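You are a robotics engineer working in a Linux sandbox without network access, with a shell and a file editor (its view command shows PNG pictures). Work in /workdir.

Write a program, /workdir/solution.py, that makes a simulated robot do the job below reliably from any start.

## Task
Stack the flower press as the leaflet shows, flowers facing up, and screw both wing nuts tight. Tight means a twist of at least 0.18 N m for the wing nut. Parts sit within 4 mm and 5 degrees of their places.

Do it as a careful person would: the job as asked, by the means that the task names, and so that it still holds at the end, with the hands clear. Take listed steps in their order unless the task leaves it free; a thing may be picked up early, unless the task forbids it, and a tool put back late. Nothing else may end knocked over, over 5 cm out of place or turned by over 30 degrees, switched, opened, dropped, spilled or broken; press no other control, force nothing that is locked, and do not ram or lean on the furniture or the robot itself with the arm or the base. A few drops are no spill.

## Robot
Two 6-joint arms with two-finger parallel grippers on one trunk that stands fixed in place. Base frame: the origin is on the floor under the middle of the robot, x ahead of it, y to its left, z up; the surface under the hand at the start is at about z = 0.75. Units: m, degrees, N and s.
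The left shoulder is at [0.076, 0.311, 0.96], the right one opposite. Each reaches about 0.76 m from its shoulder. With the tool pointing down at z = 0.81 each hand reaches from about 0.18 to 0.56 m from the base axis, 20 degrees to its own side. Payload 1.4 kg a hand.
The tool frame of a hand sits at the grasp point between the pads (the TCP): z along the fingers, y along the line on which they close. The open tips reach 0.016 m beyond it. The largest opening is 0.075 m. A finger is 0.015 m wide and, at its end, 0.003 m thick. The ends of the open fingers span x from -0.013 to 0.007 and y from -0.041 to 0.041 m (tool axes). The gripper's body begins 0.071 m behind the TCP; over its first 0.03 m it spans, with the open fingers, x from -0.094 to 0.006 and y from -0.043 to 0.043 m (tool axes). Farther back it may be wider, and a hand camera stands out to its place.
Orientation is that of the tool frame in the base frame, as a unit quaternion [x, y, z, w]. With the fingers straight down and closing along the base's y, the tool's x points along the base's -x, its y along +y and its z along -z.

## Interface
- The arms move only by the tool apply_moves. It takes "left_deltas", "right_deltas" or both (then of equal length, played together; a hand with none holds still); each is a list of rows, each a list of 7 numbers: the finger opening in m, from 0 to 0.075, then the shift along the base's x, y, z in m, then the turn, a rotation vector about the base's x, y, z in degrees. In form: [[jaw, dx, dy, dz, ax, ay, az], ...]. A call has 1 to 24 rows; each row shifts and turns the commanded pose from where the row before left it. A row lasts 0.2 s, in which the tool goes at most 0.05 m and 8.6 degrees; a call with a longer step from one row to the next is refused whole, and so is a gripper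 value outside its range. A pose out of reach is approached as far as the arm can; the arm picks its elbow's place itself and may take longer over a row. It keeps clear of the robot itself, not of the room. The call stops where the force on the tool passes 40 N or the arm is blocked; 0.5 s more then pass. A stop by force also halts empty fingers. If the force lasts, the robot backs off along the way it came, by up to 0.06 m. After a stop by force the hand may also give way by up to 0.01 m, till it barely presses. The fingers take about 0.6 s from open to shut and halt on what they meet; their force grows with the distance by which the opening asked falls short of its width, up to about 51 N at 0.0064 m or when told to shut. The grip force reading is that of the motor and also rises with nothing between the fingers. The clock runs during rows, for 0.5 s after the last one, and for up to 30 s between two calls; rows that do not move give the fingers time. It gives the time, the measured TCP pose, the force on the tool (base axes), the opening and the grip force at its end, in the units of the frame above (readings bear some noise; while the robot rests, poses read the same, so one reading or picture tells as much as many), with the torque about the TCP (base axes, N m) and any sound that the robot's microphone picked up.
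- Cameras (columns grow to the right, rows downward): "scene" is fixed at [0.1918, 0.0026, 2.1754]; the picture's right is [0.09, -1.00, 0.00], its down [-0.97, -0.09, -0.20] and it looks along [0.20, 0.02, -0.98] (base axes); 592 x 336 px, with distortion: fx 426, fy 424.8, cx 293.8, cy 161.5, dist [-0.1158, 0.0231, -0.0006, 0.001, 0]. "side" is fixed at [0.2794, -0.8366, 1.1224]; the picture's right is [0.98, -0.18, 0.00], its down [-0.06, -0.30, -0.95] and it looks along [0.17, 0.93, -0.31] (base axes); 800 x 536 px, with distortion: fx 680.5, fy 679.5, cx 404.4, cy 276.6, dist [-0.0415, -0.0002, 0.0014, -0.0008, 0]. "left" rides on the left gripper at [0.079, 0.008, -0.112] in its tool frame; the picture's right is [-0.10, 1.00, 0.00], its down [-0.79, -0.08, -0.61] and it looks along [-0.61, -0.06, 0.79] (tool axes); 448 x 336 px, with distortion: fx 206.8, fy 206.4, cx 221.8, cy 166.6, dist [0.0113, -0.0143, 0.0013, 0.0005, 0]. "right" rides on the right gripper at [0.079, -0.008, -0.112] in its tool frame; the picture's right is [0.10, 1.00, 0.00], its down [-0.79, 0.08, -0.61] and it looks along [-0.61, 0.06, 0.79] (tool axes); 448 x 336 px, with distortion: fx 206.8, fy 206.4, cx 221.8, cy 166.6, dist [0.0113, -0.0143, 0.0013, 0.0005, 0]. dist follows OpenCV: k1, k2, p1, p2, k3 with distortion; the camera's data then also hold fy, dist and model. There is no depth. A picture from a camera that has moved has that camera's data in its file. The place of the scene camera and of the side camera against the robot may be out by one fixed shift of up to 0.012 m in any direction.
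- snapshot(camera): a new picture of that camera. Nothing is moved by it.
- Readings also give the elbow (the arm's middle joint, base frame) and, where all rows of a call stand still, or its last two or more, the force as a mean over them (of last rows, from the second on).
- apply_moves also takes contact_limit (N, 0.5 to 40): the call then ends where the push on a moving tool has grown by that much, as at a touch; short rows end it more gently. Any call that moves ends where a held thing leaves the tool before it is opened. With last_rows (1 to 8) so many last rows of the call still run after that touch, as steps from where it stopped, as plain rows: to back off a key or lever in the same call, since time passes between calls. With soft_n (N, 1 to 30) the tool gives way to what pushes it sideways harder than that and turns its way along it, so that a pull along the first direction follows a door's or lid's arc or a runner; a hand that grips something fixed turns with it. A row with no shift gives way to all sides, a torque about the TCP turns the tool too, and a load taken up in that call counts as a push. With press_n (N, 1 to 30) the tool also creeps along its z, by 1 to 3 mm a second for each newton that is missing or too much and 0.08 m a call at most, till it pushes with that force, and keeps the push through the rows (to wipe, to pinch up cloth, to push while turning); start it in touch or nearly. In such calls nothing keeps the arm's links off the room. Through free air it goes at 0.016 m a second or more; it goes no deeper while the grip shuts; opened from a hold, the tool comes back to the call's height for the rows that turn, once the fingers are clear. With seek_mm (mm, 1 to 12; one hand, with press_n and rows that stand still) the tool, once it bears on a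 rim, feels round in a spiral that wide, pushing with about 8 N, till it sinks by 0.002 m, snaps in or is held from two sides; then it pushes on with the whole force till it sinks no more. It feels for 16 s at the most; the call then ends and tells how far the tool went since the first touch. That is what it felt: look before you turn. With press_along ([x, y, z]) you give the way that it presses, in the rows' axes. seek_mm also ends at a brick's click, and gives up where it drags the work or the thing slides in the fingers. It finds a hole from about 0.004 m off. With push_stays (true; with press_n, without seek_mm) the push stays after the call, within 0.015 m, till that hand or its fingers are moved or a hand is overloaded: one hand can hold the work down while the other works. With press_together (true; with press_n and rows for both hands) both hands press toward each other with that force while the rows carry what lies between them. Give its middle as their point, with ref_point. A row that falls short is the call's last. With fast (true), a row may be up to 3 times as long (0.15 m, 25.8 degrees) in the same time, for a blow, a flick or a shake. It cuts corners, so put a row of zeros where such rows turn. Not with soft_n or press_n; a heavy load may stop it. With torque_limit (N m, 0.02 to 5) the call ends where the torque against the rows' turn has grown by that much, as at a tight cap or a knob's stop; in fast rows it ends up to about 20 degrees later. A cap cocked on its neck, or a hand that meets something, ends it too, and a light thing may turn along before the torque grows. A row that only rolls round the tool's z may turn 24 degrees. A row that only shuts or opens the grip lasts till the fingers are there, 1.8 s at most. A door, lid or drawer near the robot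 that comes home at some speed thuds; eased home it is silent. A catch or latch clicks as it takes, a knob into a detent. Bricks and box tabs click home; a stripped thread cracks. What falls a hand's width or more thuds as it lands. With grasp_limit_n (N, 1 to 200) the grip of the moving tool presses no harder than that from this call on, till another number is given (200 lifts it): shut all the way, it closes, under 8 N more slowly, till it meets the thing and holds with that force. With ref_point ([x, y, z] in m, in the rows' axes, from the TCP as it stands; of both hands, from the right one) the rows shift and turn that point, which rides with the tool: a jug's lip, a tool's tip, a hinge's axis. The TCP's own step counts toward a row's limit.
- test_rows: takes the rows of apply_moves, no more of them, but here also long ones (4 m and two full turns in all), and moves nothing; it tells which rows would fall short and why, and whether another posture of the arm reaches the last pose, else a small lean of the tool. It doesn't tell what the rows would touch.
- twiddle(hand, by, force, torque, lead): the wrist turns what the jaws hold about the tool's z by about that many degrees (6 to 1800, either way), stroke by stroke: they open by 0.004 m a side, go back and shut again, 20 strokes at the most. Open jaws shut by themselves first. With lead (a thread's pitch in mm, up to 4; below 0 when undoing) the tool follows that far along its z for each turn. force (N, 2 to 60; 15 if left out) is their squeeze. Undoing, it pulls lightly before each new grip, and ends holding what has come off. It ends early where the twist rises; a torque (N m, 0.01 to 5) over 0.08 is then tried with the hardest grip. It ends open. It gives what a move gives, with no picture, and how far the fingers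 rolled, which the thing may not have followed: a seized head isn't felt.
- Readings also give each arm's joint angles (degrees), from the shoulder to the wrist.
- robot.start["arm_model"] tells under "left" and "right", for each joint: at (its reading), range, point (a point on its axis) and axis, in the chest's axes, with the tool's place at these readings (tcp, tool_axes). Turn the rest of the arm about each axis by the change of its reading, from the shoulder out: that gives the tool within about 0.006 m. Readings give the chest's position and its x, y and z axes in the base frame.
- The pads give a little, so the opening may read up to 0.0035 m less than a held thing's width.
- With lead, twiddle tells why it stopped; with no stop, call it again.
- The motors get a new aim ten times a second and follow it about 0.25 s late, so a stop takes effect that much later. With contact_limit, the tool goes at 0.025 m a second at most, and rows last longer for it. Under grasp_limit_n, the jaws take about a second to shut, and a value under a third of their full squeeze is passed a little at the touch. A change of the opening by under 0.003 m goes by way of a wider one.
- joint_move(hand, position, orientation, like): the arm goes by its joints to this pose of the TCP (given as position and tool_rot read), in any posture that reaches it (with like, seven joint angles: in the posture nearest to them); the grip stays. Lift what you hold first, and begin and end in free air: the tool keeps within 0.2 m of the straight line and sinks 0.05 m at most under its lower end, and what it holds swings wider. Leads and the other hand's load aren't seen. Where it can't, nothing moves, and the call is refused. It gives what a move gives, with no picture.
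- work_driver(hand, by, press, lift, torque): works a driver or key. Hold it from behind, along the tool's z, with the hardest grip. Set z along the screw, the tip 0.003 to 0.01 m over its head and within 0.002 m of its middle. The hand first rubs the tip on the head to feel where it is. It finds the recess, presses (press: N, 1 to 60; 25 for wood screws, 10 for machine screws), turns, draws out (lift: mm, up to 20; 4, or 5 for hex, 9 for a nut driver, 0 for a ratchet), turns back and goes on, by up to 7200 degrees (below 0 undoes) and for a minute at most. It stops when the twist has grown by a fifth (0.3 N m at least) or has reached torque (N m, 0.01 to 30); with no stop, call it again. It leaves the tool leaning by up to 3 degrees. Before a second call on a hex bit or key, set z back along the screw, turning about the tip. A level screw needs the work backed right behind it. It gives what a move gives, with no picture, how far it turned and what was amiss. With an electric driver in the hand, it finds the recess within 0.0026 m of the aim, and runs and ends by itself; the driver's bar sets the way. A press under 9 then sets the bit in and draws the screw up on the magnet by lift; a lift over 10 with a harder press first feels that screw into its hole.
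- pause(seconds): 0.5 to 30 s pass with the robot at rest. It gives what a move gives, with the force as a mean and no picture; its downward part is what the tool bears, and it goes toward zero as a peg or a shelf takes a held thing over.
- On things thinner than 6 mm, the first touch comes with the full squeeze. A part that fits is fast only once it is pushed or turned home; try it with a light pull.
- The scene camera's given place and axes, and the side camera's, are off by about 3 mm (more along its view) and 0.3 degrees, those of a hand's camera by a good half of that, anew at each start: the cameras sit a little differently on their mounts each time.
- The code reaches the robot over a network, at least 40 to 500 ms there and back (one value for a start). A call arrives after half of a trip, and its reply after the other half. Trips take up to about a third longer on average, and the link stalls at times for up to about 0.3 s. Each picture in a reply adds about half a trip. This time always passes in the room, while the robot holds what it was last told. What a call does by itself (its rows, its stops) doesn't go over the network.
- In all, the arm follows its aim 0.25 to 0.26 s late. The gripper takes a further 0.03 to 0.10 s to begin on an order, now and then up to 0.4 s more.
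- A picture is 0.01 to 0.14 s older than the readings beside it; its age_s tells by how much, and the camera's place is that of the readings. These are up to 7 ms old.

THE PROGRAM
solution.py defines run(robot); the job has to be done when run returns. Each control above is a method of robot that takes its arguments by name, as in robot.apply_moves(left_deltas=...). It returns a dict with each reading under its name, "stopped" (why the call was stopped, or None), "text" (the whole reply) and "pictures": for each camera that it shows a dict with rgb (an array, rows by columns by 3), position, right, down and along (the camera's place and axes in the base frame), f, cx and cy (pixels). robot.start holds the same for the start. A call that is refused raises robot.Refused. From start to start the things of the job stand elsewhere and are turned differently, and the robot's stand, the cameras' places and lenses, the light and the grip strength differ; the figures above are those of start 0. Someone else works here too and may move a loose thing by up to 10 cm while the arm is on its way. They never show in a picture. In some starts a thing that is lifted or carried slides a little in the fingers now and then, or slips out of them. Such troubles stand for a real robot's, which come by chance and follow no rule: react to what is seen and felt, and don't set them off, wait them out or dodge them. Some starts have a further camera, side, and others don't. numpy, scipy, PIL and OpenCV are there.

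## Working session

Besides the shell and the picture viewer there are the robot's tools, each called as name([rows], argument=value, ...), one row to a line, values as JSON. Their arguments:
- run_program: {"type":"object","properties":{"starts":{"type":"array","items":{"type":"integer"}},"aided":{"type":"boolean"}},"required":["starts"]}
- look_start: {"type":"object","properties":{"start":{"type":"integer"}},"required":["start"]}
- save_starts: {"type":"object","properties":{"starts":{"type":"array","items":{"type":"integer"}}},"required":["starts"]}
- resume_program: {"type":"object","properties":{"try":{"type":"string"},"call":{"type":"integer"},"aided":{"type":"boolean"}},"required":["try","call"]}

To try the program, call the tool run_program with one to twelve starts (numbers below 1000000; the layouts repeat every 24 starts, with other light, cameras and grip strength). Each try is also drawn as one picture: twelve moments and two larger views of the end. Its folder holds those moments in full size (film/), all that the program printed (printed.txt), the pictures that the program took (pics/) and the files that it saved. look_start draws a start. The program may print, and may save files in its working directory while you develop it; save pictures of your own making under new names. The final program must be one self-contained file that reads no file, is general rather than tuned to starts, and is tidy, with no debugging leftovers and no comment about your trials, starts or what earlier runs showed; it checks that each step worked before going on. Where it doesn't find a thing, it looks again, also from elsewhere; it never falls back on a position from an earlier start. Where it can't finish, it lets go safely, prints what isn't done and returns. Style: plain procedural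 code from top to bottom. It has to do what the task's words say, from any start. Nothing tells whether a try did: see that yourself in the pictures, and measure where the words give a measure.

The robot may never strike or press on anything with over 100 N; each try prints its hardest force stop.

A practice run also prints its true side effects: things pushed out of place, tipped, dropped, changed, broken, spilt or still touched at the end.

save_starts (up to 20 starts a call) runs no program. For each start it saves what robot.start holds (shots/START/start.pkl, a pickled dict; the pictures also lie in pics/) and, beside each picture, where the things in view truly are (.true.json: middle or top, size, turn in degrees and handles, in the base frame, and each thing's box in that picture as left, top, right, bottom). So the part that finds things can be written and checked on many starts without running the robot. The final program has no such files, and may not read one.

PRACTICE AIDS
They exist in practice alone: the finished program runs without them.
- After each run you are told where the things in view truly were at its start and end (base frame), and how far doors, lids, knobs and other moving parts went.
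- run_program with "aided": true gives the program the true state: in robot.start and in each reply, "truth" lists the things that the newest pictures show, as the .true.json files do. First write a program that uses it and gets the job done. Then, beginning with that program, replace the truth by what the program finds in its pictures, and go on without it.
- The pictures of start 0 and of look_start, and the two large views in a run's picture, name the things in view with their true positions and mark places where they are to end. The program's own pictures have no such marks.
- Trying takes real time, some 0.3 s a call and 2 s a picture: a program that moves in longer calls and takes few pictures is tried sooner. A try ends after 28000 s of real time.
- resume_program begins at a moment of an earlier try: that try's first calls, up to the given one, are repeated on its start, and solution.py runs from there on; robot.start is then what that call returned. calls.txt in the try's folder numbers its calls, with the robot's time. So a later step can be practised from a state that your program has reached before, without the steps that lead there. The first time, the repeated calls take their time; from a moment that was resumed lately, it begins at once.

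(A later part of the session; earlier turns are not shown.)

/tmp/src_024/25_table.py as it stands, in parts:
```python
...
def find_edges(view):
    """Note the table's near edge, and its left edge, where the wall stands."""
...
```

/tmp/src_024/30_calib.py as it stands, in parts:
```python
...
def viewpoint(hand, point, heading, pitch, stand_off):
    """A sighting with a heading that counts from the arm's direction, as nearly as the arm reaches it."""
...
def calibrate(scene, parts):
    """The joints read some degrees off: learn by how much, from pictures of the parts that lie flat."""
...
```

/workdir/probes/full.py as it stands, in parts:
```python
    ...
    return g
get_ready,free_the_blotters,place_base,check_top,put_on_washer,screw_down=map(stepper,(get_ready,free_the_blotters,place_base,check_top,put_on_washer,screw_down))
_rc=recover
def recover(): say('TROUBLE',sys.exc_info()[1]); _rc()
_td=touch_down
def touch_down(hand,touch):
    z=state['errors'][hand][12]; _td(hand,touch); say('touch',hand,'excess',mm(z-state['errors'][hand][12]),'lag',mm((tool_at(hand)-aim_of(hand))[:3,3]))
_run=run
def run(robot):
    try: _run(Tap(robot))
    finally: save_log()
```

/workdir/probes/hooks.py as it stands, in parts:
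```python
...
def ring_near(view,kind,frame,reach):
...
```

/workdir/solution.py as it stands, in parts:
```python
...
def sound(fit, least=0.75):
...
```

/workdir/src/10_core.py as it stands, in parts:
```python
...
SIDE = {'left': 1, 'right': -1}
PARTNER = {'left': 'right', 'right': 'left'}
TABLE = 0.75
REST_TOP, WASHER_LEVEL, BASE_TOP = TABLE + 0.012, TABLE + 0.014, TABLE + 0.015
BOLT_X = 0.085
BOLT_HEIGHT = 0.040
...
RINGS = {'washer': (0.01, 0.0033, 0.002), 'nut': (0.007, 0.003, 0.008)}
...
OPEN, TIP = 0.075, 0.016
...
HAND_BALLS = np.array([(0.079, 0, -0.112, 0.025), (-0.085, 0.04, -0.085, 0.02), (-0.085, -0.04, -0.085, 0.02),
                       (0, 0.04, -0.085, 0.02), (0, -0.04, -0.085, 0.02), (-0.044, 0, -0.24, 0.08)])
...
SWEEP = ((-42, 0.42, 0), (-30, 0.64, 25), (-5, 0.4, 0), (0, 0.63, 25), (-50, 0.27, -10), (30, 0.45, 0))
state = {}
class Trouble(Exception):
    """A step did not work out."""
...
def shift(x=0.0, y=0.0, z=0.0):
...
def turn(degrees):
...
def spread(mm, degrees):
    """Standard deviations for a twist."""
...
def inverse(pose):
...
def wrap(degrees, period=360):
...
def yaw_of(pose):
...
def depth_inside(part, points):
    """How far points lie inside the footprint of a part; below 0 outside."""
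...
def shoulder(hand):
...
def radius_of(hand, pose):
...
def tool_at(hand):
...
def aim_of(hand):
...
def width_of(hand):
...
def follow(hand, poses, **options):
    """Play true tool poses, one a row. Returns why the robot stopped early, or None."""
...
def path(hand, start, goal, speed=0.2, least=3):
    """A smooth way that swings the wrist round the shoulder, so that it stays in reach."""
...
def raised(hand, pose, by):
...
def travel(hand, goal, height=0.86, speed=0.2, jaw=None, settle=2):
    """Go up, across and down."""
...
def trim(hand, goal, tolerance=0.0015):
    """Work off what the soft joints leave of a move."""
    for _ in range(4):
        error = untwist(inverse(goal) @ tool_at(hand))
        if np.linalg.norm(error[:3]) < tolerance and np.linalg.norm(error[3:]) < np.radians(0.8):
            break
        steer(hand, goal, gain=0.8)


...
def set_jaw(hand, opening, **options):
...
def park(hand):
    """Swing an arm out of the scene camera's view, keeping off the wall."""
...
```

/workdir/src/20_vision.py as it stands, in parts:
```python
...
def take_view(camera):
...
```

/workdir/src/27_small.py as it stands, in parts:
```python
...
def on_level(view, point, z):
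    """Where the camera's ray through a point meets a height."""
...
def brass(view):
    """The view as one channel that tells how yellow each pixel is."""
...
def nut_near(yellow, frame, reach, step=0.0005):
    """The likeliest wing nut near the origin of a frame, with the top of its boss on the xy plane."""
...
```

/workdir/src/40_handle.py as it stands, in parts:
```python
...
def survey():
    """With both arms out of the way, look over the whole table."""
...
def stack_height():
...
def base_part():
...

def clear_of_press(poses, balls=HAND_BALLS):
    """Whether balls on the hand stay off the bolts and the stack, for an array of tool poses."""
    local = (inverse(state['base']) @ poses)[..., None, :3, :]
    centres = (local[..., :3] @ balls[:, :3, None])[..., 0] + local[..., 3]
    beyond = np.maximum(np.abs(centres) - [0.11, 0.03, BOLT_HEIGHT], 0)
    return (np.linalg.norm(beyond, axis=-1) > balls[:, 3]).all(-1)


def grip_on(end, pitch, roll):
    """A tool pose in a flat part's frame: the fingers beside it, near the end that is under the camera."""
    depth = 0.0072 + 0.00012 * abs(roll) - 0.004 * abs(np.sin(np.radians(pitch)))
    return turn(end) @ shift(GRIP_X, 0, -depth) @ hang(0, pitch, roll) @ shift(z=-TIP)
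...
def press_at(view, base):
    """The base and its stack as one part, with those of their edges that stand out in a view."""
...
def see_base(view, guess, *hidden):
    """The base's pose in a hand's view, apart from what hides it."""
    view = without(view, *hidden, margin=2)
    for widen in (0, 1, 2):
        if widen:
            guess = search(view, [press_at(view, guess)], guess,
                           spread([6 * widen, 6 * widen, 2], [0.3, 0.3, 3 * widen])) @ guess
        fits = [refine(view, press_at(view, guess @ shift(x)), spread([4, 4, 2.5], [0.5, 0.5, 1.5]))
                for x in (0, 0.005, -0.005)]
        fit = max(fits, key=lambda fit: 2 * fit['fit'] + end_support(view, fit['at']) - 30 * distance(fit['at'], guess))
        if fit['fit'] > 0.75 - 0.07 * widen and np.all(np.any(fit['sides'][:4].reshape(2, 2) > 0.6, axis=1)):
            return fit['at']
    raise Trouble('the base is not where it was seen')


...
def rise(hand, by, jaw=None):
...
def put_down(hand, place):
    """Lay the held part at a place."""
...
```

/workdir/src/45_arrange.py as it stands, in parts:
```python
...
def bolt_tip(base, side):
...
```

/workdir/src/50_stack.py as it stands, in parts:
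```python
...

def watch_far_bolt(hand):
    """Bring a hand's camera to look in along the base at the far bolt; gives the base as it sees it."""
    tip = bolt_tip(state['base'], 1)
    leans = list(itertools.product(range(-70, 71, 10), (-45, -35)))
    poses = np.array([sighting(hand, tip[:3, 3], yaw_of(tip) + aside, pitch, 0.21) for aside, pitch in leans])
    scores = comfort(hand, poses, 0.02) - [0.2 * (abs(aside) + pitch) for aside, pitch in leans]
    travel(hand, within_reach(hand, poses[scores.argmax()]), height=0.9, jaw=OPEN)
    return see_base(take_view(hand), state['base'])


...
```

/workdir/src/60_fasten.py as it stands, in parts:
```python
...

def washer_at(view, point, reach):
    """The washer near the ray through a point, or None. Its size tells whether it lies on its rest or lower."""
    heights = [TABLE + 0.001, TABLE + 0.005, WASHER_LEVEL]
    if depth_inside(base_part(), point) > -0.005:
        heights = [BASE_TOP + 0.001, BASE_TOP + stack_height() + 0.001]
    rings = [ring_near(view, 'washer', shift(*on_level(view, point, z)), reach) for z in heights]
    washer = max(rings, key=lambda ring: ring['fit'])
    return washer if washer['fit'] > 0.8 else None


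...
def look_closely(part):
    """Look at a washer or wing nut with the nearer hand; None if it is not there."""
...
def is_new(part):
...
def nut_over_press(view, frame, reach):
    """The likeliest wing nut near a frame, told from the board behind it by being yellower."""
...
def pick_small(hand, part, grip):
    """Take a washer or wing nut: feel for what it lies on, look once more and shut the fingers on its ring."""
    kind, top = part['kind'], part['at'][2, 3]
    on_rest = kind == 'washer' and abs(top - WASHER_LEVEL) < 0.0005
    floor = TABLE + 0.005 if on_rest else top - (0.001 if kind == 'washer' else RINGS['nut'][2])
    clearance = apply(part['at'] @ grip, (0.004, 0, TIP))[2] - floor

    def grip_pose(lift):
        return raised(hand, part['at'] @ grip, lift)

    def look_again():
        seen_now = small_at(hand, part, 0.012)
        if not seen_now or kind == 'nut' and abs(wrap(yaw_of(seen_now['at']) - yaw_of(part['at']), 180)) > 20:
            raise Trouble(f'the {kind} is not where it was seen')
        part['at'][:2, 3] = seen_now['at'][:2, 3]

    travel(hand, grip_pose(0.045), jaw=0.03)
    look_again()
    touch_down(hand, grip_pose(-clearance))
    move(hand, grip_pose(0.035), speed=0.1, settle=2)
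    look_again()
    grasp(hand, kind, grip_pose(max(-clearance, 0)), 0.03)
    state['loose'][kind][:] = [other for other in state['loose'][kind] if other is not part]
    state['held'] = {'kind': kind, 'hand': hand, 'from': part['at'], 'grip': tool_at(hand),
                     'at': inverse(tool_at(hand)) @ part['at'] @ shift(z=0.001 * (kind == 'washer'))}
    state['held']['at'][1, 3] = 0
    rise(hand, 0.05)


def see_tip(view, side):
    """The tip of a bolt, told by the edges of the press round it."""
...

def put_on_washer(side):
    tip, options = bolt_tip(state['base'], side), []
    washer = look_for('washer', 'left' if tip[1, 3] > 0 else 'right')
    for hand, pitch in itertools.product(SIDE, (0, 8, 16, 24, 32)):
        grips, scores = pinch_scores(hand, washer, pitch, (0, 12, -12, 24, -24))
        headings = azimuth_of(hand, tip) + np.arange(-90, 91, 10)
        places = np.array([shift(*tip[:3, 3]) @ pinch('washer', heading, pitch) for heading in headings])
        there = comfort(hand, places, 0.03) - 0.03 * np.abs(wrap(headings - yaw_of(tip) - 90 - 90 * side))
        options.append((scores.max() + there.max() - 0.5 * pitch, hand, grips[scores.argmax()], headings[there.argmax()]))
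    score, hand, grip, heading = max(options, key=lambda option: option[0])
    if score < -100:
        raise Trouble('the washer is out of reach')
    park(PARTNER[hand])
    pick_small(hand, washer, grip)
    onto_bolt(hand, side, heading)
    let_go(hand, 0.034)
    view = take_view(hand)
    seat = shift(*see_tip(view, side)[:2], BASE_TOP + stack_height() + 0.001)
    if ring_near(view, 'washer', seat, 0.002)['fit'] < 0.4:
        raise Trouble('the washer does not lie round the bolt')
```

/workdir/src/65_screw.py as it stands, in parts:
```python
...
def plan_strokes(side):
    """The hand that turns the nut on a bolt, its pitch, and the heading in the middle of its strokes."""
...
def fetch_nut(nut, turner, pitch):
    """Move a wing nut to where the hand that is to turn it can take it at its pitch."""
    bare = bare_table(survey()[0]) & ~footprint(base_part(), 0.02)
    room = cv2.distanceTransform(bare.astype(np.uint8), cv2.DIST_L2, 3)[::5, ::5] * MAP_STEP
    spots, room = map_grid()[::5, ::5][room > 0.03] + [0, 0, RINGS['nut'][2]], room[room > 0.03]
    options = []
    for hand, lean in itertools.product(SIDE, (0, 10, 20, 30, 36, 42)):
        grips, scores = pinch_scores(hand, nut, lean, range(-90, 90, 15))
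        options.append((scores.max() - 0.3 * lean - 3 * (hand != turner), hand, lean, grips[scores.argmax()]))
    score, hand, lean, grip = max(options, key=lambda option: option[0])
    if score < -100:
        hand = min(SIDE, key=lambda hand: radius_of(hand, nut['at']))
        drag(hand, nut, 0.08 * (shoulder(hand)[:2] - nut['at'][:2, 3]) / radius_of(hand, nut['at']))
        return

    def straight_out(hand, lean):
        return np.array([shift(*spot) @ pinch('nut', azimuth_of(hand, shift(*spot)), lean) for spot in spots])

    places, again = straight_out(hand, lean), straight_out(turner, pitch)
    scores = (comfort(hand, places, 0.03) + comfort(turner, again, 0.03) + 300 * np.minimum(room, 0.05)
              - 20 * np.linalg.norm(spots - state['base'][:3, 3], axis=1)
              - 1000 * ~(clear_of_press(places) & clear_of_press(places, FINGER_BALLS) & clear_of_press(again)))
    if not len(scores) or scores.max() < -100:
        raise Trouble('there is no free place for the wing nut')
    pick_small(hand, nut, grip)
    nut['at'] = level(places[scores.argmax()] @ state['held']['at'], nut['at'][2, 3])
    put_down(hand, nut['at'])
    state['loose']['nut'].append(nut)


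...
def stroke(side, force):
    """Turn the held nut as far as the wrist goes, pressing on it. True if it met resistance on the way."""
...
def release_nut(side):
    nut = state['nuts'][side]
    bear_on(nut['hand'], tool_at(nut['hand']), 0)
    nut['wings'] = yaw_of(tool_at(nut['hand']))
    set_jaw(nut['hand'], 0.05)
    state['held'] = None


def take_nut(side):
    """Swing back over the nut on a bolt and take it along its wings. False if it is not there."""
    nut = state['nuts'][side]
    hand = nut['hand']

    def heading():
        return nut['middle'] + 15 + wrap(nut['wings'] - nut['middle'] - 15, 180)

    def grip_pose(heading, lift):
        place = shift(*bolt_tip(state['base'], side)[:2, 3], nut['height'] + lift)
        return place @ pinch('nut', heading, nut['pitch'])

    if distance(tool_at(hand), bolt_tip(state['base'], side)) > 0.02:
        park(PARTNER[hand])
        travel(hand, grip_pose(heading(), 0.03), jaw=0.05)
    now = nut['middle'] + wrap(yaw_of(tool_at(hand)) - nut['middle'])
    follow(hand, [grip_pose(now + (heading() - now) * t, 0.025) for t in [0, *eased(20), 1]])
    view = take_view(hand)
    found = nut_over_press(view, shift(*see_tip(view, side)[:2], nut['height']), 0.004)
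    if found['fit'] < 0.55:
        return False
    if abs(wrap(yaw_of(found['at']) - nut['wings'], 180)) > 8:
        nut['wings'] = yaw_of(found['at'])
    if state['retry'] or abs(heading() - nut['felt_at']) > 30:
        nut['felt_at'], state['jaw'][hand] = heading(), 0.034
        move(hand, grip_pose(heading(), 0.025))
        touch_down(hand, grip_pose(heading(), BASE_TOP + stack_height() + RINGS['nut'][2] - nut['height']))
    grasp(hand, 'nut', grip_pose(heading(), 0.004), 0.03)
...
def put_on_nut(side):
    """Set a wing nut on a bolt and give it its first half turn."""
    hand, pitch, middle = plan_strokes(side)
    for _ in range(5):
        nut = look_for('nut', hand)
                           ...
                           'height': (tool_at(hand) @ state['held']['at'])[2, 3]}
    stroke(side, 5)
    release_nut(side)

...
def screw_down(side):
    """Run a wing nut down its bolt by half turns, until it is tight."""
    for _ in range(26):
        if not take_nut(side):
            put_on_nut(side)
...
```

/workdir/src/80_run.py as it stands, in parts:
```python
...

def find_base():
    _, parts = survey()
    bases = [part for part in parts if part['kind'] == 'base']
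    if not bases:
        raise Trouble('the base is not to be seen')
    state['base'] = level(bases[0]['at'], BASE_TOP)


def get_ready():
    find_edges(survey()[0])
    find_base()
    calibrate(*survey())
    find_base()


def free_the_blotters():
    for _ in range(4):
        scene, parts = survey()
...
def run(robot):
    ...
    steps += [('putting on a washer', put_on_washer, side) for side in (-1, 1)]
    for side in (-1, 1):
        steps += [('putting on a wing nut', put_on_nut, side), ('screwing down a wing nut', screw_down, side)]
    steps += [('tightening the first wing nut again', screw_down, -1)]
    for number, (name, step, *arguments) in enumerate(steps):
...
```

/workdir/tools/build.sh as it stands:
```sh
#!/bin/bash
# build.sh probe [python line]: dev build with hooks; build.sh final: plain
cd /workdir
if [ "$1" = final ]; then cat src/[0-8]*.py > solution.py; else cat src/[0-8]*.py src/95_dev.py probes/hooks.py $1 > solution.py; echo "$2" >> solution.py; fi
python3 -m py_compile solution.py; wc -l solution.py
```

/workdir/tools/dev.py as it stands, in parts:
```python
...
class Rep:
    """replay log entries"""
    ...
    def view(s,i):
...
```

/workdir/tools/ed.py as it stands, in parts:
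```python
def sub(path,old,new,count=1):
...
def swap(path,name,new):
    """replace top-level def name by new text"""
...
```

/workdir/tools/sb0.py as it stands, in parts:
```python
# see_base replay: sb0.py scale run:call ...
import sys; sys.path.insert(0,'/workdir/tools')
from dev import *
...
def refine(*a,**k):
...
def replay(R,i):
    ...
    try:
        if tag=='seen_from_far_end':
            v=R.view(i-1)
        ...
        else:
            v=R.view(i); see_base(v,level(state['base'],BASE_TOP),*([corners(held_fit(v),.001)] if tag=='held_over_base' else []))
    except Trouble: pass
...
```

View /workdir/view/a.png

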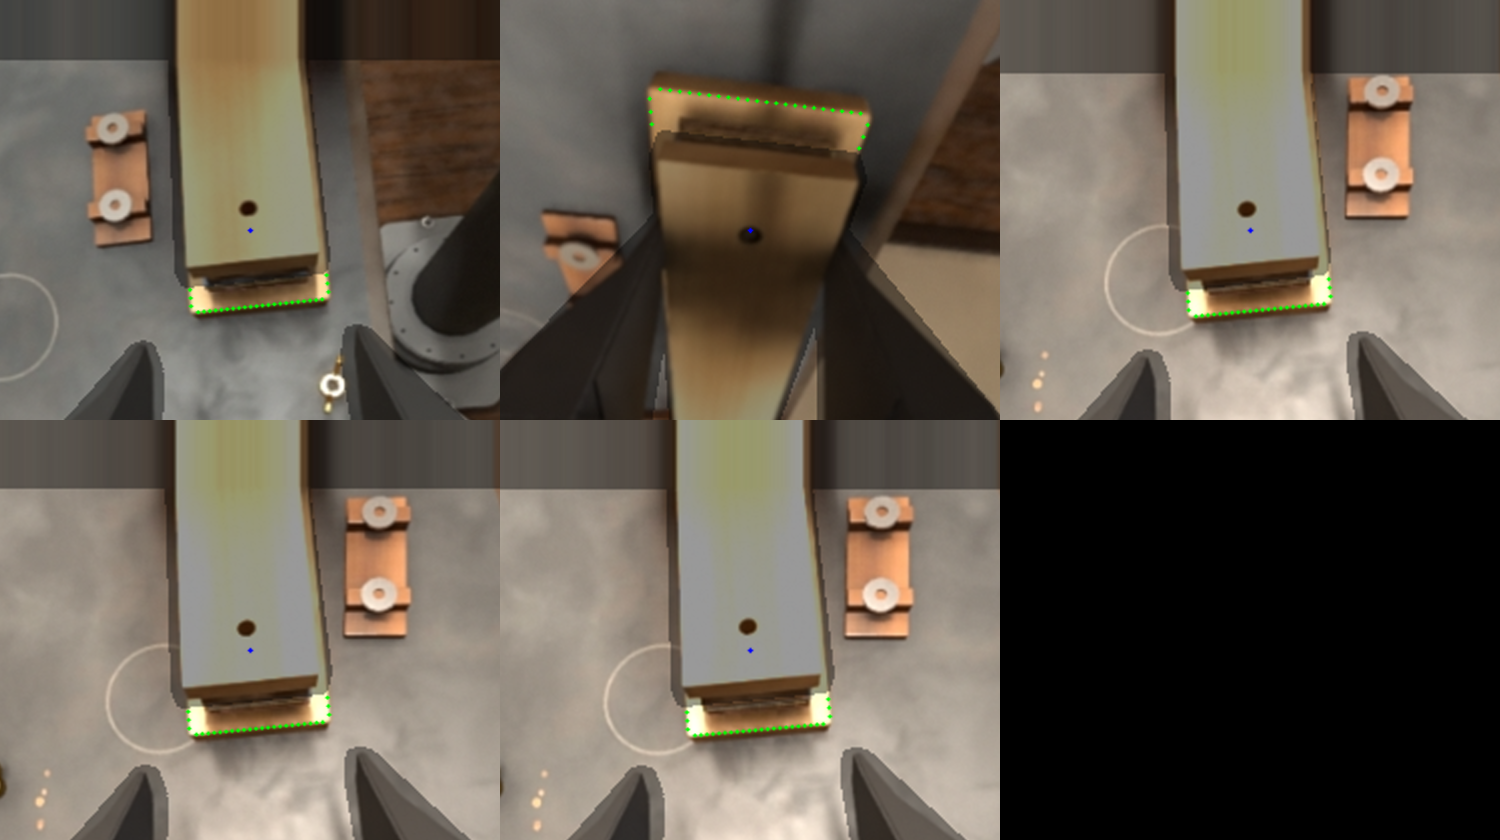

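```bash
cd /workdir && cat > /tmp/e1.py <<'E'
import sys; sys.path.insert(0,'/workdir/tools')
from ed import *
sub('src/40_handle.py',"np.all(np.any(fit['sides'][:4].reshape(2, 2) > 0.6, axis=1))","not np.any(np.fmax(fit['sides'][0:4:2], fit['sides'][1:4:2]) < 0.5)")
swap('src/40_handle.py','clear_of_press','''
def clear_of_press(poses, balls=HAND_BALLS):
    """Whether balls on the hand stay off the stack, the bolts and their nuts, for an array of tool poses."""
    local = (inverse(state['base']) @ poses)[..., None, :3, :]
    x, y, z = np.moveaxis((local[..., :3] @ balls[:, :3, None])[..., 0] + local[..., 3], -1, 0)
    boxes = [(np.abs(x) - 0.11, np.abs(y) - 0.04, z + 0.006), (np.abs(x) - 0.11, np.abs(y) - 0.03, z - stack_height() + 0.006)]
    for side in (1, -1):
        size = 0.017 if side in state['nuts'] else 0.006
        boxes.append((np.abs(x - side * BOLT_X) - size, np.abs(y) - size, z - BOLT_HEIGHT - size))
    return (np.linalg.norm(np.maximum(boxes, 0), axis=1) > balls[:, 3]).all((0, -1))
''')
swap('src/60_fasten.py','nut_at','''
def ground_under(view, point):
    """The heights on which a small thing may lie that is seen on the ray through a point."""
    for part in ({'kind': 'board', 'at': state['base'] @ shift(z=stack_height())}, base_part()):
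        top = part['at'][2, 3]
        if depth_inside(part, on_level(view, point, top + 0.004)) > -0.002:
            return [top]
    return [TABLE, REST_PLATE, REST_TOP]


def nut_at(view, point, reach):
    """The wing nut that stands near the ray through a point, or None."""
    ground = ground_under(view, point)[0]
    frame = shift(*on_level(view, point, ground + RINGS['nut'][2]))
    nut = nut_near(brass(view), frame, reach) if ground == TABLE else nut_over_press(view, frame, reach)
    return nut if nut['fit'] > 0.76 else None
''')
swap('src/60_fasten.py','washer_at','''
def washer_at(view, point, reach):
    """The washer near the ray through a point, or None. Its size tells whether it lies on its rest or lower."""
    rings = [ring_near(view, 'washer', shift(*on_level(view, point, ground + RINGS['washer'][2])), reach)
             for ground in ground_under(view, point)]
    washer = max(rings, key=lambda ring: ring['fit'])
    return washer if washer['fit'] > 0.8 else None
''')
sub('src/10_core.py',"REST_TOP, WASHER_LEVEL, BASE_TOP = TABLE + 0.012, TABLE + 0.014, TABLE + 0.015","REST_PLATE, REST_TOP, BASE_TOP = TABLE + 0.005, TABLE + 0.012, TABLE + 0.015")
swap('src/60_fasten.py','sweep','''
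def spot_small(view, kind):
    """Where a view seems to show washers or wing nuts, on the table or on the press."""
    finder, height = find_nuts if kind == 'nut' else find_washers, RINGS[kind][2]
    parts = finder(view, shift(0.52, 0, height + (TABLE if kind == 'nut' else REST_TOP)), (0.66, 1.2))
    if state['stack']:
        parts += finder(view, state['base'] @ shift(z=stack_height() + height), (0.24, 0.09))
    return [part for part in parts if part['fit'] > 0.8]


def sweep(kind, count):
    """Go over the table with the hands' cameras until so many loose washers or wing nuts are known."""
    for views, hand in itertools.product((SWEEP[:4], SWEEP[4:]), SIDE):
        for azimuth, radius, pitch in views:
            if len(state['loose'][kind]) >= count:
                return
            park(PARTNER[hand])
            point = shoulder(hand) * [1, 1, 0] + turn(azimuth * SIDE[hand])[:3, 0] * radius + [0, 0, TABLE]
            travel(hand, viewpoint(hand, point, 0, pitch, 0.27), height=0.88, jaw=OPEN)
            for part in spot_small(take_view(hand), kind):
                part = is_new(part) and look_closely(part)
                if part and is_new(part):
                    state['loose'][kind].append(part)
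''')
sub('src/60_fasten.py',"""    kind, top = part['kind'], part['at'][2, 3]
    on_rest = kind == 'washer' and abs(top - WASHER_LEVEL) < 0.0005
    floor = TABLE + 0.005 if on_rest else top - (0.001 if kind == 'washer' else RINGS['nut'][2])
""","""    kind = part['kind']
    ground = part['at'][2, 3] - RINGS[kind][2]
    floor = REST_PLATE if abs(ground - REST_TOP) < 0.0005 else ground
""")
sub('src/60_fasten.py',"""def put_on_washer(side):
    tip, options = bolt_tip(state['base'], side), []
""","""def washer_is_on(view, side):
    seat = shift(*see_tip(view, side)[:2], BASE_TOP + stack_height() + RINGS['washer'][2])
    return ring_near(view, 'washer', seat, 0.002)['fit'] > 0.65


def view_bolt(side):
    \"\"\"A view of a bolt from the nearer hand, from another side at each retry.\"\"\"
    tip = bolt_tip(state['base'], side)
    hand = min(SIDE, key=lambda hand: radius_of(hand, tip))
    park(PARTNER[hand])
    travel(hand, viewpoint(hand, tip[:3, 3], (0, 40, -40)[state['retry'] % 3], 10, 0.16), height=0.88, jaw=OPEN)
    return take_view(hand)


def put_on_washer(side):
    if state['retry'] and washer_is_on(view_bolt(side), side):
        return
    tip, options = bolt_tip(state['base'], side), []
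""")
sub('src/60_fasten.py',"""    view = take_view(hand)
    seat = shift(*see_tip(view, side)[:2], BASE_TOP + stack_height() + 0.001)
    if ring_near(view, 'washer', seat, 0.002)['fit'] < 0.4:
""","""    if not washer_is_on(take_view(hand), side):
""")
sub('src/65_screw.py',"""    stroke(side, 5)
""","""    state['held'] = None
    stroke(side, 5)
""")
sub('src/65_screw.py',"""    set_jaw(nut['hand'], 0.05)
    state['held'] = None
""","""    set_jaw(nut['hand'], 0.05)
""")
sub('src/65_screw.py',"        if not take_nut(side):","        if side not in state['nuts'] or not take_nut(side):")
sub('src/65_screw.py',"Run a wing nut down its bolt by half turns, until it is tight.","Put a wing nut on a bolt and run it down by half turns, until it is tight.")
sub('src/65_screw.py',"    hand, pitch, middle = plan_strokes(side)\n","    state['nuts'].pop(side, None)\n    hand, pitch, middle = plan_strokes(side)\n")
swap('src/80_run.py','find_base','''
def find_base():
    """Look for the base in the scene camera's picture, unless it still is where it was."""
    scene, parts = survey()
    if 'base' in state and refine(scene, press_at(scene, state['base']), spread(2, 0.5), (2, 1.5))['fit'] > 0.75:
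        return
    bases = [part['at'] for part in parts if part['kind'] == 'base']
    if not bases:
        raise Trouble('the base is not to be seen')
    yaw = yaw_of(state.get('base', np.eye(4)))
    state['base'] = shift(*bases[0][:2, 3], BASE_TOP) @ turn(yaw + wrap(yaw_of(bases[0]) - yaw, 180))
''')
swap('src/80_run.py','get_ready','''
def get_ready():
    scene, parts = survey()
    if not any(part['kind'] == 'base' for part in parts):
        raise Trouble('the base is not to be seen')
    find_edges(scene)
    calibrate(*survey())
    find_base()
''')
swap('src/80_run.py','recover','''
def recover():
    """Lay down what is held, and take both hands up and away."""
    held = state['held']
    try:
        if held and held['kind'] != 'base' and width_of(held['hand']) > 0.004:
            rise(held['hand'], 0.05)
            put_down(held['hand'], held['from'])
    except Trouble as trouble:
        print(f"While laying down the {held['kind']}: {trouble}")
    state['held'] = None
    for hand in SIDE:
        follow(hand, path(hand, aim_of(hand), tool_at(hand), 0.05))
        set_jaw(hand, min(width_of(hand) + 0.014, OPEN))
        follow(hand, path(hand, aim_of(hand), raised(hand, aim_of(hand), 0.06 * (tool_at(hand)[2, 3] < 0.87)), 0.1))
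''')
sub('src/80_run.py',"""    for side in (-1, 1):
        steps += [('putting on a wing nut', put_on_nut, side), ('screwing down a wing nut', screw_down, side)]
""","""    steps += [('screwing on a wing nut', screw_down, side) for side in (-1, 1)]
""")
sub('src/80_run.py',"""            try:
                step(""","""            try:
                if state['retry'] and 'base' in state:
                    find_base()
                step(""")
sub('src/50_stack.py',"""    for _ in range(4):
        _, parts = survey()
""","""    if state['retry'] and not state['stack']:
        place_base()
    for _ in range(4):
        _, parts = survey()
""")
E
python3 /tmp/e1.py; grep -n WASHER_LEVEL src/*.py; cat > tools/sb1.py <<'E'
# see_base regression over runs
import sys; sys.path.insert(0,'/workdir/tools')
import sb0; from sb0 import *
for run in sys.argv[1:]:
    R=Rep(vars(sb0),run); out=[]; n=0; fb=[]
    for i,e in enumerate(R.L):
        if e['tag'] in('held_over_base','gap_now','check_top','put_on_washer','seen_from_far_end','take_nut','watch_far_bolt') and (i%2 or len(e['extra']['stack'])>6):
            a=replay(R,i); n+=1
            if not a or a[3] is None: out.append(e['call'])
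        if e['tag']=='survey' and e['extra']['base'] is not None:
            v=R.view(i); fb.append([round(float(sb0.refine(v,press_at(v,state['base']@d),spread(2,.5),(2,1.5))['fit']),2) for d in(np.eye(4),shift(.015),shift(y=.012))])
    print(run,n,out,np.min(fb,0),np.max(fb,0))
E
python3 tools/sb1.py 026_start1 028_start1 & python3 tools/sb1.py 026_start2 026_start4; wait; tools/build.sh probes/full.py
```

```text
026_start1 80 [] [0.45 0.15 0.3 ] [1.   0.87 0.63]
028_start1 62 [] [0.45 0.18 0.24] [1.   0.88 0.62]
026_start2 97 [816, 820, 824, 828, 832, 836, 840] [1.   0.63 0.32] [1.   0.69 0.68]
026_start4 71 [] [0.99 0.62 0.3 ] [1.   0.82 0.72]
2073 solution.py
```

```bash
cd /workdir && python3 - <<'E'
import sys; sys.path.insert(0,'/workdir/tools')
from ed import *
sub('src/80_run.py',"refine(scene, press_at(scene, state['base']), spread(2, 0.5), (2, 1.5))['fit'] > 0.75:","sound(refine(scene, press_at(scene, state['base']), spread(2, 0.5), (2, 1.5))):")
E
tools/build.sh probes/full.py; python3 -m pyflakes solution.py 2>/dev/null | head
```

```text
2073 solution.py
```

run_program(starts=[2,1], aided=true)

```text
start 2: the program ran to its end; ended at 3379 s after 1380 calls; force stops 0; side effects: none; picture: runs/029_start2/film.png
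truly, at the start (base frame, m): press base middle [0.54, 0.025, 0.778], turned -106.0 degrees; corrugated spacer middle [0.404, 0.355, 0.763], turned -110.0 degrees; pink flower blotter middle [0.504, -0.271, 0.763], turned -87.0 degrees; corrugated spacer middle [0.486, 0.325, 0.763], turned -110.0 degrees; yellow flower blotter middle [0.678, -0.263, 0.763], turned -87.0 degrees; corrugated spacer middle [0.567, 0.295, 0.763], turned -110.0 degrees; blue flower blotter middle [0.417, -0.275, 0.763], turned -87.0 degrees; corrugated spacer middle [0.649, 0.265, 0.763], turned -110.0 degrees; press board middle [0.541, -0.233, 0.77], turned -133.0 degrees; washer middle [0.399, 0.064, 0.764], turned -104.0 degrees; washer middle [0.386, 0.014, 0.764], turned -104.0 degrees; wing nut middle [0.361, -0.105, 0.758], turned -82.0 degrees; wing nut middle [0.647, 0.122, 0.758], turned -128.0 degrees; washer rest middle [0.393, 0.039, 0.756], turned -104.0 degrees; drying rest middle [0.526, 0.31, 0.756], turned -110.0 degrees; drying rest middle [0.548, -0.269, 0.756], turned -87.0 degrees
truly, at the end (base frame, m): press base middle [0.45, 0.017, 0.778], turned -99.0 degrees; corrugated spacer middle [0.45, 0.016, 0.766], turned 81.0 degrees; pink flower blotter middle [0.45, 0.016, 0.769], turned -98.0 degrees; corrugated spacer middle [0.45, 0.016, 0.771], turned 81.0 degrees; yellow flower blotter middle [0.451, 0.016, 0.774], turned -98.0 degrees; corrugated spacer middle [0.45, 0.015, 0.776], turned 81.0 degrees; blue flower blotter middle [0.451, 0.017, 0.779], turned -98.0 degrees; corrugated spacer middle [0.45, 0.017, 0.781], turned 82.0 degrees; press board middle [0.45, 0.018, 0.789], turned -98.0 degrees; washer middle [0.463, 0.101, 0.796], turned 156.0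 degrees; washer middle [0.437, -0.068, 0.795], turned 3.0 degrees; wing nut middle [0.438, -0.067, 0.805], turned -115.0 degrees; wing nut middle [0.463, 0.101, 0.807], turned -110.0 degrees; drying rest middle [0.548, -0.269, 0.756], turned -87.0 degrees; drying rest middle [0.526, 0.31, 0.756], turned -110.0 degrees
While screwing on a wing nut: the fingers missed the nut
While screwing on a wing nut: no loose nut is to be seen
While screwing on a wing nut: no loose nut is to be seen
While screwing on a wing nut: no loose nut is to be seen
While screwing on a wing nut: no loose nut is to be seen
While screwing on a wing nut: no loose nut is to be seen
While screwing on a wing nut: no loose nut is to be seen
Not done: screwing on a wing nut, tightening the first wing nut again

start 1: the program ran to its end; ended at 1067 s after 525 calls; force stops 0; side effects: none; picture: runs/029_start1/film.png
truly, at the start (base frame, m): press base middle [0.554, 0.125, 0.778], turned -83.0 degrees; corrugated spacer middle [0.424, 0.374, 0.763], turned -79.0 degrees; pink flower blotter middle [0.447, -0.159, 0.763], turned -80.0 degrees; corrugated spacer middle [0.509, 0.39, 0.763], turned -79.0 degrees; yellow flower blotter middle [0.618, -0.127, 0.763], turned -80.0 degrees; corrugated spacer middle [0.595, 0.407, 0.763], turned -79.0 degrees; blue flower blotter middle [0.361, -0.175, 0.763], turned -80.0 degrees; corrugated spacer middle [0.68, 0.423, 0.763], turned -79.0 degrees; press board middle [0.351, -0.128, 0.77], turned 94.0 degrees; washer middle [0.456, 0.124, 0.764], turned -89.0 degrees; washer middle [0.456, 0.072, 0.764], turned -89.0 degrees; wing nut middle [0.336, 0.244, 0.758], turned -109.0 degrees; wing nut middle [0.641, 0.119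, 0.758], turned 41.0 degrees; washer rest middle [0.456, 0.098, 0.756], turned -89.0 degrees; drying rest middle [0.49, -0.151, 0.756], turned -80.0 degrees; drying rest middle [0.552, 0.399, 0.756], turned -79.0 degrees
truly, at the end (base frame, m): press base middle [0.375, 0.088, 0.778], turned -93.0 degrees; corrugated spacer middle [0.374, 0.087, 0.766], turned 87.0 degrees; pink flower blotter middle [0.376, 0.087, 0.769], turned -93.0 degrees; corrugated spacer middle [0.374, 0.087, 0.771], turned 87.0 degrees; yellow flower blotter middle [0.376, 0.088, 0.774], turned -93.0 degrees; corrugated spacer middle [0.375, 0.087, 0.776], turned 87.0 degrees; blue flower blotter middle [0.376, 0.089, 0.779], turned -93.0 degrees; corrugated spacer middle [0.375, 0.087, 0.781], turned 87.0 degrees; press board middle [0.495, -0.363, 0.756], turned -28.0 degrees; washer middle [0.456, 0.124, 0.764], turned -89.0 degrees; washer middle [0.456, 0.072, 0.764], turned -89.0 degrees; wing nut middle [0.336, 0.244, 0.758], turned -109.0 degrees; wing nut middle [0.641, 0.119, 0.758], turned 41.0 degrees; drying rest middle [0.552, 0.398, 0.756], turned -79.0 degrees
While stacking the board: the fingers missed the plate
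While stacking the board: no board is to be seen
While stacking the board: no board is to be seen
While stacking the board: no board is to be seen
While stacking the board: no board is to be seen
While stacking the board: no board is to be seen
While stacking the board: no board is to be seen
Not done: stacking the board, checking the board, putting on a washer, putting on a washer, screwing on a wing nut, screwing on a wing nut, tightening the first wing nut again
```

```bash
cd /workdir && grep -A400 "checkpoint 13" runs/029_start2/say.txt | grep -v "nut on bolt\|small .* None" | sed 's/, 0.778//; s/\], \[/][/g; s/, /,/g' | cut -c1-200 | awk '/tight/{n++; if(n%2==0) next} {print}' | head -100
```

```text
[563 1292s] checkpoint 13
[568 1308s] small right nut ('0.93',[361.0,-105.0,758.0],96,[0.0,0.0,-8.5,-2.0])
[568 1308s] pick right [57.  0.  0.]
[570 1315s] small right nut ('0.92',[360.0,-104.0,758.0],96,[-1.0,1.0,-8.5,-2.0])
[575 1325s] touch right excess 1.1 lag [1.0,-0.3,8.0]
[577 1327s] small right nut ('0.91',[361.0,-105.0,758.0],102,[0.0,0.0,-8.5,4.0])
[582 1337s] width 0.0127
[584 1341s]  ring-tip [-1.6,-0.8,40.5] fit 0.87 held [0.4,1.5,8.3] lag [0.1,-0.4,2.8]
[590 1353s] touch right excess -1.5 lag [0.3,-1.2,11.9]
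[592 1355s]  ring-tip [-1.1,-1.5,23.3] fit 0.90 held [0.6,1.5,8.3] lag [-1.4,-3.1,-4.2]
[594 1360s]  ring-tip [2.2,1.9,22.4] fit 0.90 held [0.6,1.5,8.3] lag [0.9,-0.7,3.9]
[596 1364s]  ring-tip [1.4,-2.5,5.1] fit 0.83 held [3.1,1.5,8.3] lag [1.0,-0.9,11.8]
[598 1376s] stroke False z [818.4,817.7,809.6] yaw -89 M [-0.2,0.22,0.1] F [7.0,3.6,4.6] w 0.0127 [([0.466,0.018],-99.0),([0.452,-0.066,0.811],-58.0)]
[612 1414s] stroke False z [822.0,818.5,809.1] yaw -90 M [-0.08,0.05,0.05] F [4.2,1.3,11.1] w 0.0127 [([0.468,0.016],-101.0),([0.452,-0.068,0.81],123.0)]
[625 1449s] stroke False z [820.8,817.0,808.6] yaw -90 M [-0.08,0.2,0.03] F [-0.4,0.7,10.6] w 0.0127 [([0.468,0.016],-101.0),([0.452,-0.068,0.81],-57.0)]
[639 1486s] stroke False z [821.2,817.9,808.1] yaw -89 M [0.01,-0.02,0.1] F [2.4,0.9,12.4] w 0.0128 [([0.467,0.015],-102.0),([0.45,-0.068,0.809],124.0)]
[652 1522s] stroke False z [820.5,816.9,807.6] yaw -90 M [-0.12,0.27,0.09] F [4.6,1.4,11.6] w 0.0126 [([0.467,0.015],-102.0),([0.45,-0.068,0.809],-56.0)]
[665 1558s] stroke False z [819.1,815.5,807.1] yaw -89 M [-0.14,0.17,0.08] F [6.3,2.4,11.8] w 0.0126 [([0.467,0.015],-102.0),([0.45,-0.068,0.808],112.0)]
[677 1592s] stroke False z [818.8,815.3,806.6] yaw -90 M [0.05,0.0,0.1] F [-3.4,-2.2,10.0] w 0.0126 [([0.466,0.014],-102.0),([0.448,-0.069,0.808],-70.0)]
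[692 1632s] stroke False z [818.1,814.6,806.1] yaw -90 M [-0.02,-0.04,0.1] F [5.0,1.5,10.8] w 0.0124 [([0.465,0.014],-102.0),([0.447,-0.069,0.807],131.0)]
[706 1669s] stroke False z [818.0,814.1,805.6] yaw -90 M [-0.44,0.26,0.04] F [4.0,4.0,12.4] w 0.0123 [([0.465,0.013],-103.0),([0.446,-0.07,0.807],-45.0)]
[719 1703s] touch right excess 0.5 lag [0.5,-4.0,8.4]
[728 1720s] stroke False z [816.7,814.1,805.6] yaw -89 M [-0.09,0.0,0.03] F [-2.8,-1.4,10.6] w 0.0128 [([0.465,0.013],-103.0),([0.446,-0.07,0.806],139.0)]
[740 1747s] touch right excess 0.7 lag [0.4,-4.4,11.8]
[749 1770s] stroke False z [815.4,811.9,805.1] yaw -90 M [-0.17,0.22,0.09] F [5.4,3.0,11.2] w 0.0126 [([0.465,0.013],-103.0),([0.446,-0.07,0.806],116.0)]
[763 1807s] stroke False z [816.4,812.3,805.0] yaw -90 M [-0.15,0.21,0.09] F [-0.1,-1.0,10.7] w 0.0126 [([0.464,0.012],-103.0),([0.445,-0.071,0.806],-66.0)]
[777 1836s] STOP stopped in row 23 (right hand): the torque grew by the amount asked; the commanded pose is now the measured one
[777 1846s] stroke True z [817.9,817.2,805.0] yaw -83 M [0.09,0.06,-0.04] F [-4.0,-1.8,-0.1] w 0.0125 [([0.464,0.011],-103.0),([0.444,-0.071,0.805],112.0)]
[781 1852s] tight -83.0 [0.7,-4.5,7.7,1.79,-0.01,-0.17] M [0.0,0.04,0.06] F [-1.3,0.2,25.0] [([0.461,0.011],-102.0),([0.443,-0.072,0.805],-64.0)]
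[784 1856s] tight -88.8 [0.8,-4.7,7.9,1.9,-0.18,-1.25] M [0.05,0.15,0.15] F [1.0,0.0,24.7] [([0.46,0.011],-102.0),([0.443,-0.072,0.805],-69.0)]
[796 1882s] STOP stopped in row 3 (right hand): the torque grew by the amount asked; the commanded pose is now the measured one
[796 1883s] stroke True z [815.6,816.0,805.0] yaw 88 M [-0.1,0.21,-0.03] F [1.6,2.6,2.1] w 0.0125 [([0.46,0.011],-102.0),([0.443,-0.072,0.805],-70.0)]
[801 1890s] tight 85.4 [-2.0,4.7,8.1,-1.57,-0.74,-1.79] M [-0.04,-0.01,0.18] F [0.3,-1.1,25.2] 
[804 1894s] tight 78.2 [-2.0,4.1,8.1,-1.18,-0.67,-2.48] M [-0.09,0.06,0.19] F [0.1,-0.3,25.6] 
[807 1898s] tight 70.5 [-1.9,3.3,8.0,-1.03,-0.41,-2.67] M [-0.23,0.1,0.24] F [1.3,0.0,24.3] 
[810 1902s] tight 63.3 [-1.9,2.5,8.3,-0.59,-0.46,-3.41] M [-0.22,0.24,0.3] F [0.8,-0.5,25.1] 
[813 1906s] tight 55.5 [-1.9,2.2,8.4,-0.45,-0.36,-3.44] M [-0.27,0.22,0.32] F [1.0,0.1,25.4] 
[816 1910s] tight 47.5 [-2.0,2.1,8.5,-0.17,-0.63,-3.3] M [-0.17,0.27,0.25] F [1.7,0.2,24.4] 
[819 1914s] tight 38.4 [-1.7,2.0,9.0,-0.45,-1.15,-2.18] M [-0.15,0.3,0.19] F [2.2,0.4,25.5] 
[822 1918s] tight 30.0 [-1.6,1.6,9.4,-0.45,-1.32,-1.64] M [-0.09,0.27,0.1] F [1.7,0.3,24.5] 
[825 1922s] tight 23.6 [-2.1,0.7,8.9,-0.39,-1.52,-3.12] M [0.12,-0.09,0.38] F [0.6,-1.0,25.9] 
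[828 1925s] tight 16.7 [-2.3,0.6,8.9,-0.08,-1.74,-4.1] M [-0.14,0.15,0.41] F [0.5,-0.3,24.6] 
[834 1936s] checkpoint 14
[838 1950s] small left nut ('0.88',[648.0,122.0,758.0],48,[1.0,0.0,-8.5,-4.0])
[841 1959s] pick left [ 5. 36.  0.]
[844 1970s] small left nut ('0.88',[647.0,122.0,758.0],48,[0.0,0.0,-8.5,-4.0])
[850 1981s] touch left excess -0.2 lag [2.9,2.6,12.9]
[852 1984s] small left nut ('0.87',[650.0,126.0,758.0],48,[1.0,2.0,-8.5,1.0])
[858 1995s] TROUBLE the fingers missed the nut
[870 2023s] small left nut ('0.86',[665.0,121.0,758.0],168,[-2.0,0.0,-8.5,-1.0])
[873 2031s] pick left [ 5. 42.  0.]
[876 2042s] small left nut ('0.94',[668.0,120.5,758.0],168,[1.0,-0.5,-8.5,-1.0])
[882 2054s] touch left excess 0.3 lag [1.5,3.4,6.3]
[884 2056s] small left nut ('0.93',[669.0,122.5,758.0],168,[2.0,1.5,-8.5,-1.0])
[891 2069s] width 0.0126
[897 2084s] touch left excess 0.2 lag [6.1,2.9,4.5]
[902 2094s] small left nut ('0.89',[507.3,191.2,758.0],162,[3.3,0.2,-8.5,-5.0])
[902 2094s] pick left [-4.  5.  0.]
[904 2098s] small left nut ('0.91',[507.8,193.2,758.0],162,[3.8,2.2,-8.5,-5.0])
[910 2109s] touch left excess -0.6 lag [1.8,3.7,4.4]
[912 2111s] small left nut ('0.93',[507.8,193.2,758.0],168,[3.8,2.2,-8.5,1.0])
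[919 2125s] width 0.0126
[922 2133s]  ring-tip [6.5,-3.1,34.1] fit 0.70 held [2.3,-0.8,8.3] lag [-0.4,2.5,-3.4]
[928 2145s] touch left excess 0.2 lag [1.4,1.9,5.5]
[930 2147s]  ring-tip [0.2,1.6,21.5] fit 0.73 held [1.3,-0.8,8.4] lag [-0.0,2.9,-6.5]
[932 2152s]  ring-tip [2.2,2.6,20.1] fit 0.69 held [1.3,-0.8,8.4] lag [1.9,3.7,-0.1]
[934 2157s]  ring-tip [0.9,2.6,7.6] fit 0.66 held [0.0,-0.8,8.5] lag [1.7,3.5,10.3]
[936 2162s]  ring-tip [1.4,0.4,5.1] fit 0.70 held [0.3,-1.0,8.5] lag [3.0,2.7,7.9]
[938 2173s] stroke False z [818.8,818.1,809.8] yaw -89 M [-0.19,0.03,0.08] F [5.1,-2.7,5.7] w 0.0125 [([0.453,0.013],-100.0),([0.438,-0.07,0.805],-117.0),([0.468,0.097,0.811],-110.0)]
[949 2197s] touch left excess 1.2 lag [0.9,1.4,4.6]
[956 2218s] stroke False z [821.7,819.3,809.3] yaw -90 M [-0.01,0.07,0.06] F [1.7,-1.9,13.6] w 0.0123 [([0.453,0.013],-100.0),([0.438,-0.07,0.805],-117.0),([0.469,0.097,0.81],71.0)]
[966 2241s] touch left excess 0.1 lag [-0.2,1.2,2.1]
[973 2262s] stroke False z [819.5,817.1,808.8] yaw -90 M [-0.16,-0.18,0.09] F [0.5,-1.2,14.0] w 0.0126 [([0.453,0.014],-100.0),([0.438,-0.07,0.805],-116.0),([0.468,0.097,0.81],-108.0)]
[985 2288s] touch left excess -0.2 lag [1.3,2.1,6.5]
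[992 2308s] stroke False z [819.6,817.0,808.3] yaw -90 M [-0.14,-0.12,0.08] F [-0.7,-1.2,13.9] w 0.0124 [([0.453,0.014],-100.0),([0.438,-0.07,0.805],-116.0),([0.467,0.098,0.809],73.0)]
[1002 2331s] touch left excess 0.3 lag [0.7,0.5,2.3]
[1010 2353s] stroke False z [819.6,817.4,807.8] yaw -90 M [0.04,0.15,0.05] F [1.7,-1.8,15.1] w 0.0124 [([0.452,0.015],-100.0),([0.438,-0.069,0.805],-116.0),([0.466,0.098,0.809],-104.0)]
[1021 2378s] touch left excess -0.6 lag [-0.2,0.6,7.4]
[1029 2401s] stroke False z [818.9,816.3,807.3] yaw -90 M [-0.09,0.16,0.0] F [2.0,-1.1,15.4] w 0.0121 [([0.452,0.015],-99.0),([0.438,-0.069,0.805],-116.0),([0.465,0.099,0.808],78.0)]
[1041 2427s] touch left excess 0.3 lag [0.2,3.3,2.5]
[1049 2449s] stroke False z [819.1,816.2,806.7] yaw -89 M [-0.11,-0.1,0.07] F [-0.1,-0.3,13.9] w 0.013 [([0.451,0.016],-99.0),([0.438,-0.068,0.805],-115.0),([0.465,0.099,0.808],-99.0)]
[1061 2475s] touch left excess -0.2 lag [-0.2,2.1,7.3]
[1069 2497s] stroke False z [818.1,815.5,806.2] yaw -89 M [-0.13,-0.21,0.11] F [-0.1,-1.6,12.3] w 0.0129 [([0.451,0.016],-99.0),([0.438,-0.068,0.805],-115.0),([0.464,0.1,0.807],69.0)]
[1117 2641s] TROUBLE no loose nut is to be seen
[1168 2786s] TROUBLE no loose nut is to be seen
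[1219 2931s] TROUBLE no loose nut is to be seen
[1270 3076s] TROUBLE no loose nut is to be seen
[1322 3222s] TROUBLE no loose nut is to be seen
[1374 3369s] TROUBLE no loose nut is to be seen
```

```bash
cd /workdir && awk '/^\[(79[6-9]|8[0-3][0-9]) /' runs/029_start2/say.txt | grep tight | sed 's/, 0.778//; s/\], \[/][/g; s/, /,/g' | awk '{print $4,$7,$10}' | paste - - | cut -c1-200; grep -A3 "^\[1069" runs/029_start2/say.txt | cut -c1-100; python3 tools/crop.py 4 5 029_start2:696-735 029_start2:1050-1075
```

```text
87.7 [-0.12,-0.01,0.01] [([0.458,0.012],-98.0),([0.446,-0.073,0.805],-74.0)]	85.4 [-0.04,-0.01,0.18] 
81.8 [-0.16,0.05,0.17] [([0.457,0.012],-98.0),([0.446,-0.073,0.805],-80.0)]	78.2 [-0.09,0.06,0.19] 
74.1 [-0.14,0.03,0.22] [([0.457,0.011],-98.0),([0.446,-0.073,0.805],-87.0)]	70.5 [-0.23,0.1,0.24] 
66.8 [-0.19,0.14,0.28] [([0.457,0.011],-98.0),([0.445,-0.073,0.805],-93.0)]	63.3 [-0.22,0.24,0.3] 
59.5 [-0.21,0.25,0.35] [([0.457,0.011],-98.0),([0.445,-0.073,0.805],-99.0)]	55.5 [-0.27,0.22,0.32] 
51.6 [-0.2,0.34,0.31] [([0.457,0.011],-98.0),([0.445,-0.073,0.805],-102.0)]	47.5 [-0.17,0.27,0.25] 
42.7 [-0.16,0.25,0.24] [([0.457,0.011],-98.0),([0.444,-0.073,0.805],-103.0)]	38.4 [-0.15,0.3,0.19] 
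34.2 [-0.13,0.25,0.13] [([0.457,0.011],-99.0),([0.444,-0.073,0.805],-103.0)]	30.0 [-0.09,0.27,0.1] 
26.2 [-0.03,0.23,0.18] [([0.457,0.011],-99.0),([0.444,-0.073,0.805],-103.0)]	23.6 [0.12,-0.09,0.38] 
20.5 [-0.14,0.07,0.41] [([0.457,0.011],-99.0),([0.444,-0.073,0.805],-108.0)]	16.7 [-0.14,0.15,0.41] 
12.7 [-0.08,0.01,0.5] [([0.457,0.011],-99.0),([0.443,-0.073,0.805],-115.0)]	
[1069 2497s] stroke False z [818.1, 815.5, 806.2] yaw -89 M [-0.13, -0.21, 0.11] F [-0.1, -1.6, 12.3
[1074 2510s]  nut on bolt 0.50 [4.0, 4.0] -82
[1083 2534s]  nut on bolt 0.59 [4.5, 12.5] -61
[1083 2534s] small left nut None
```

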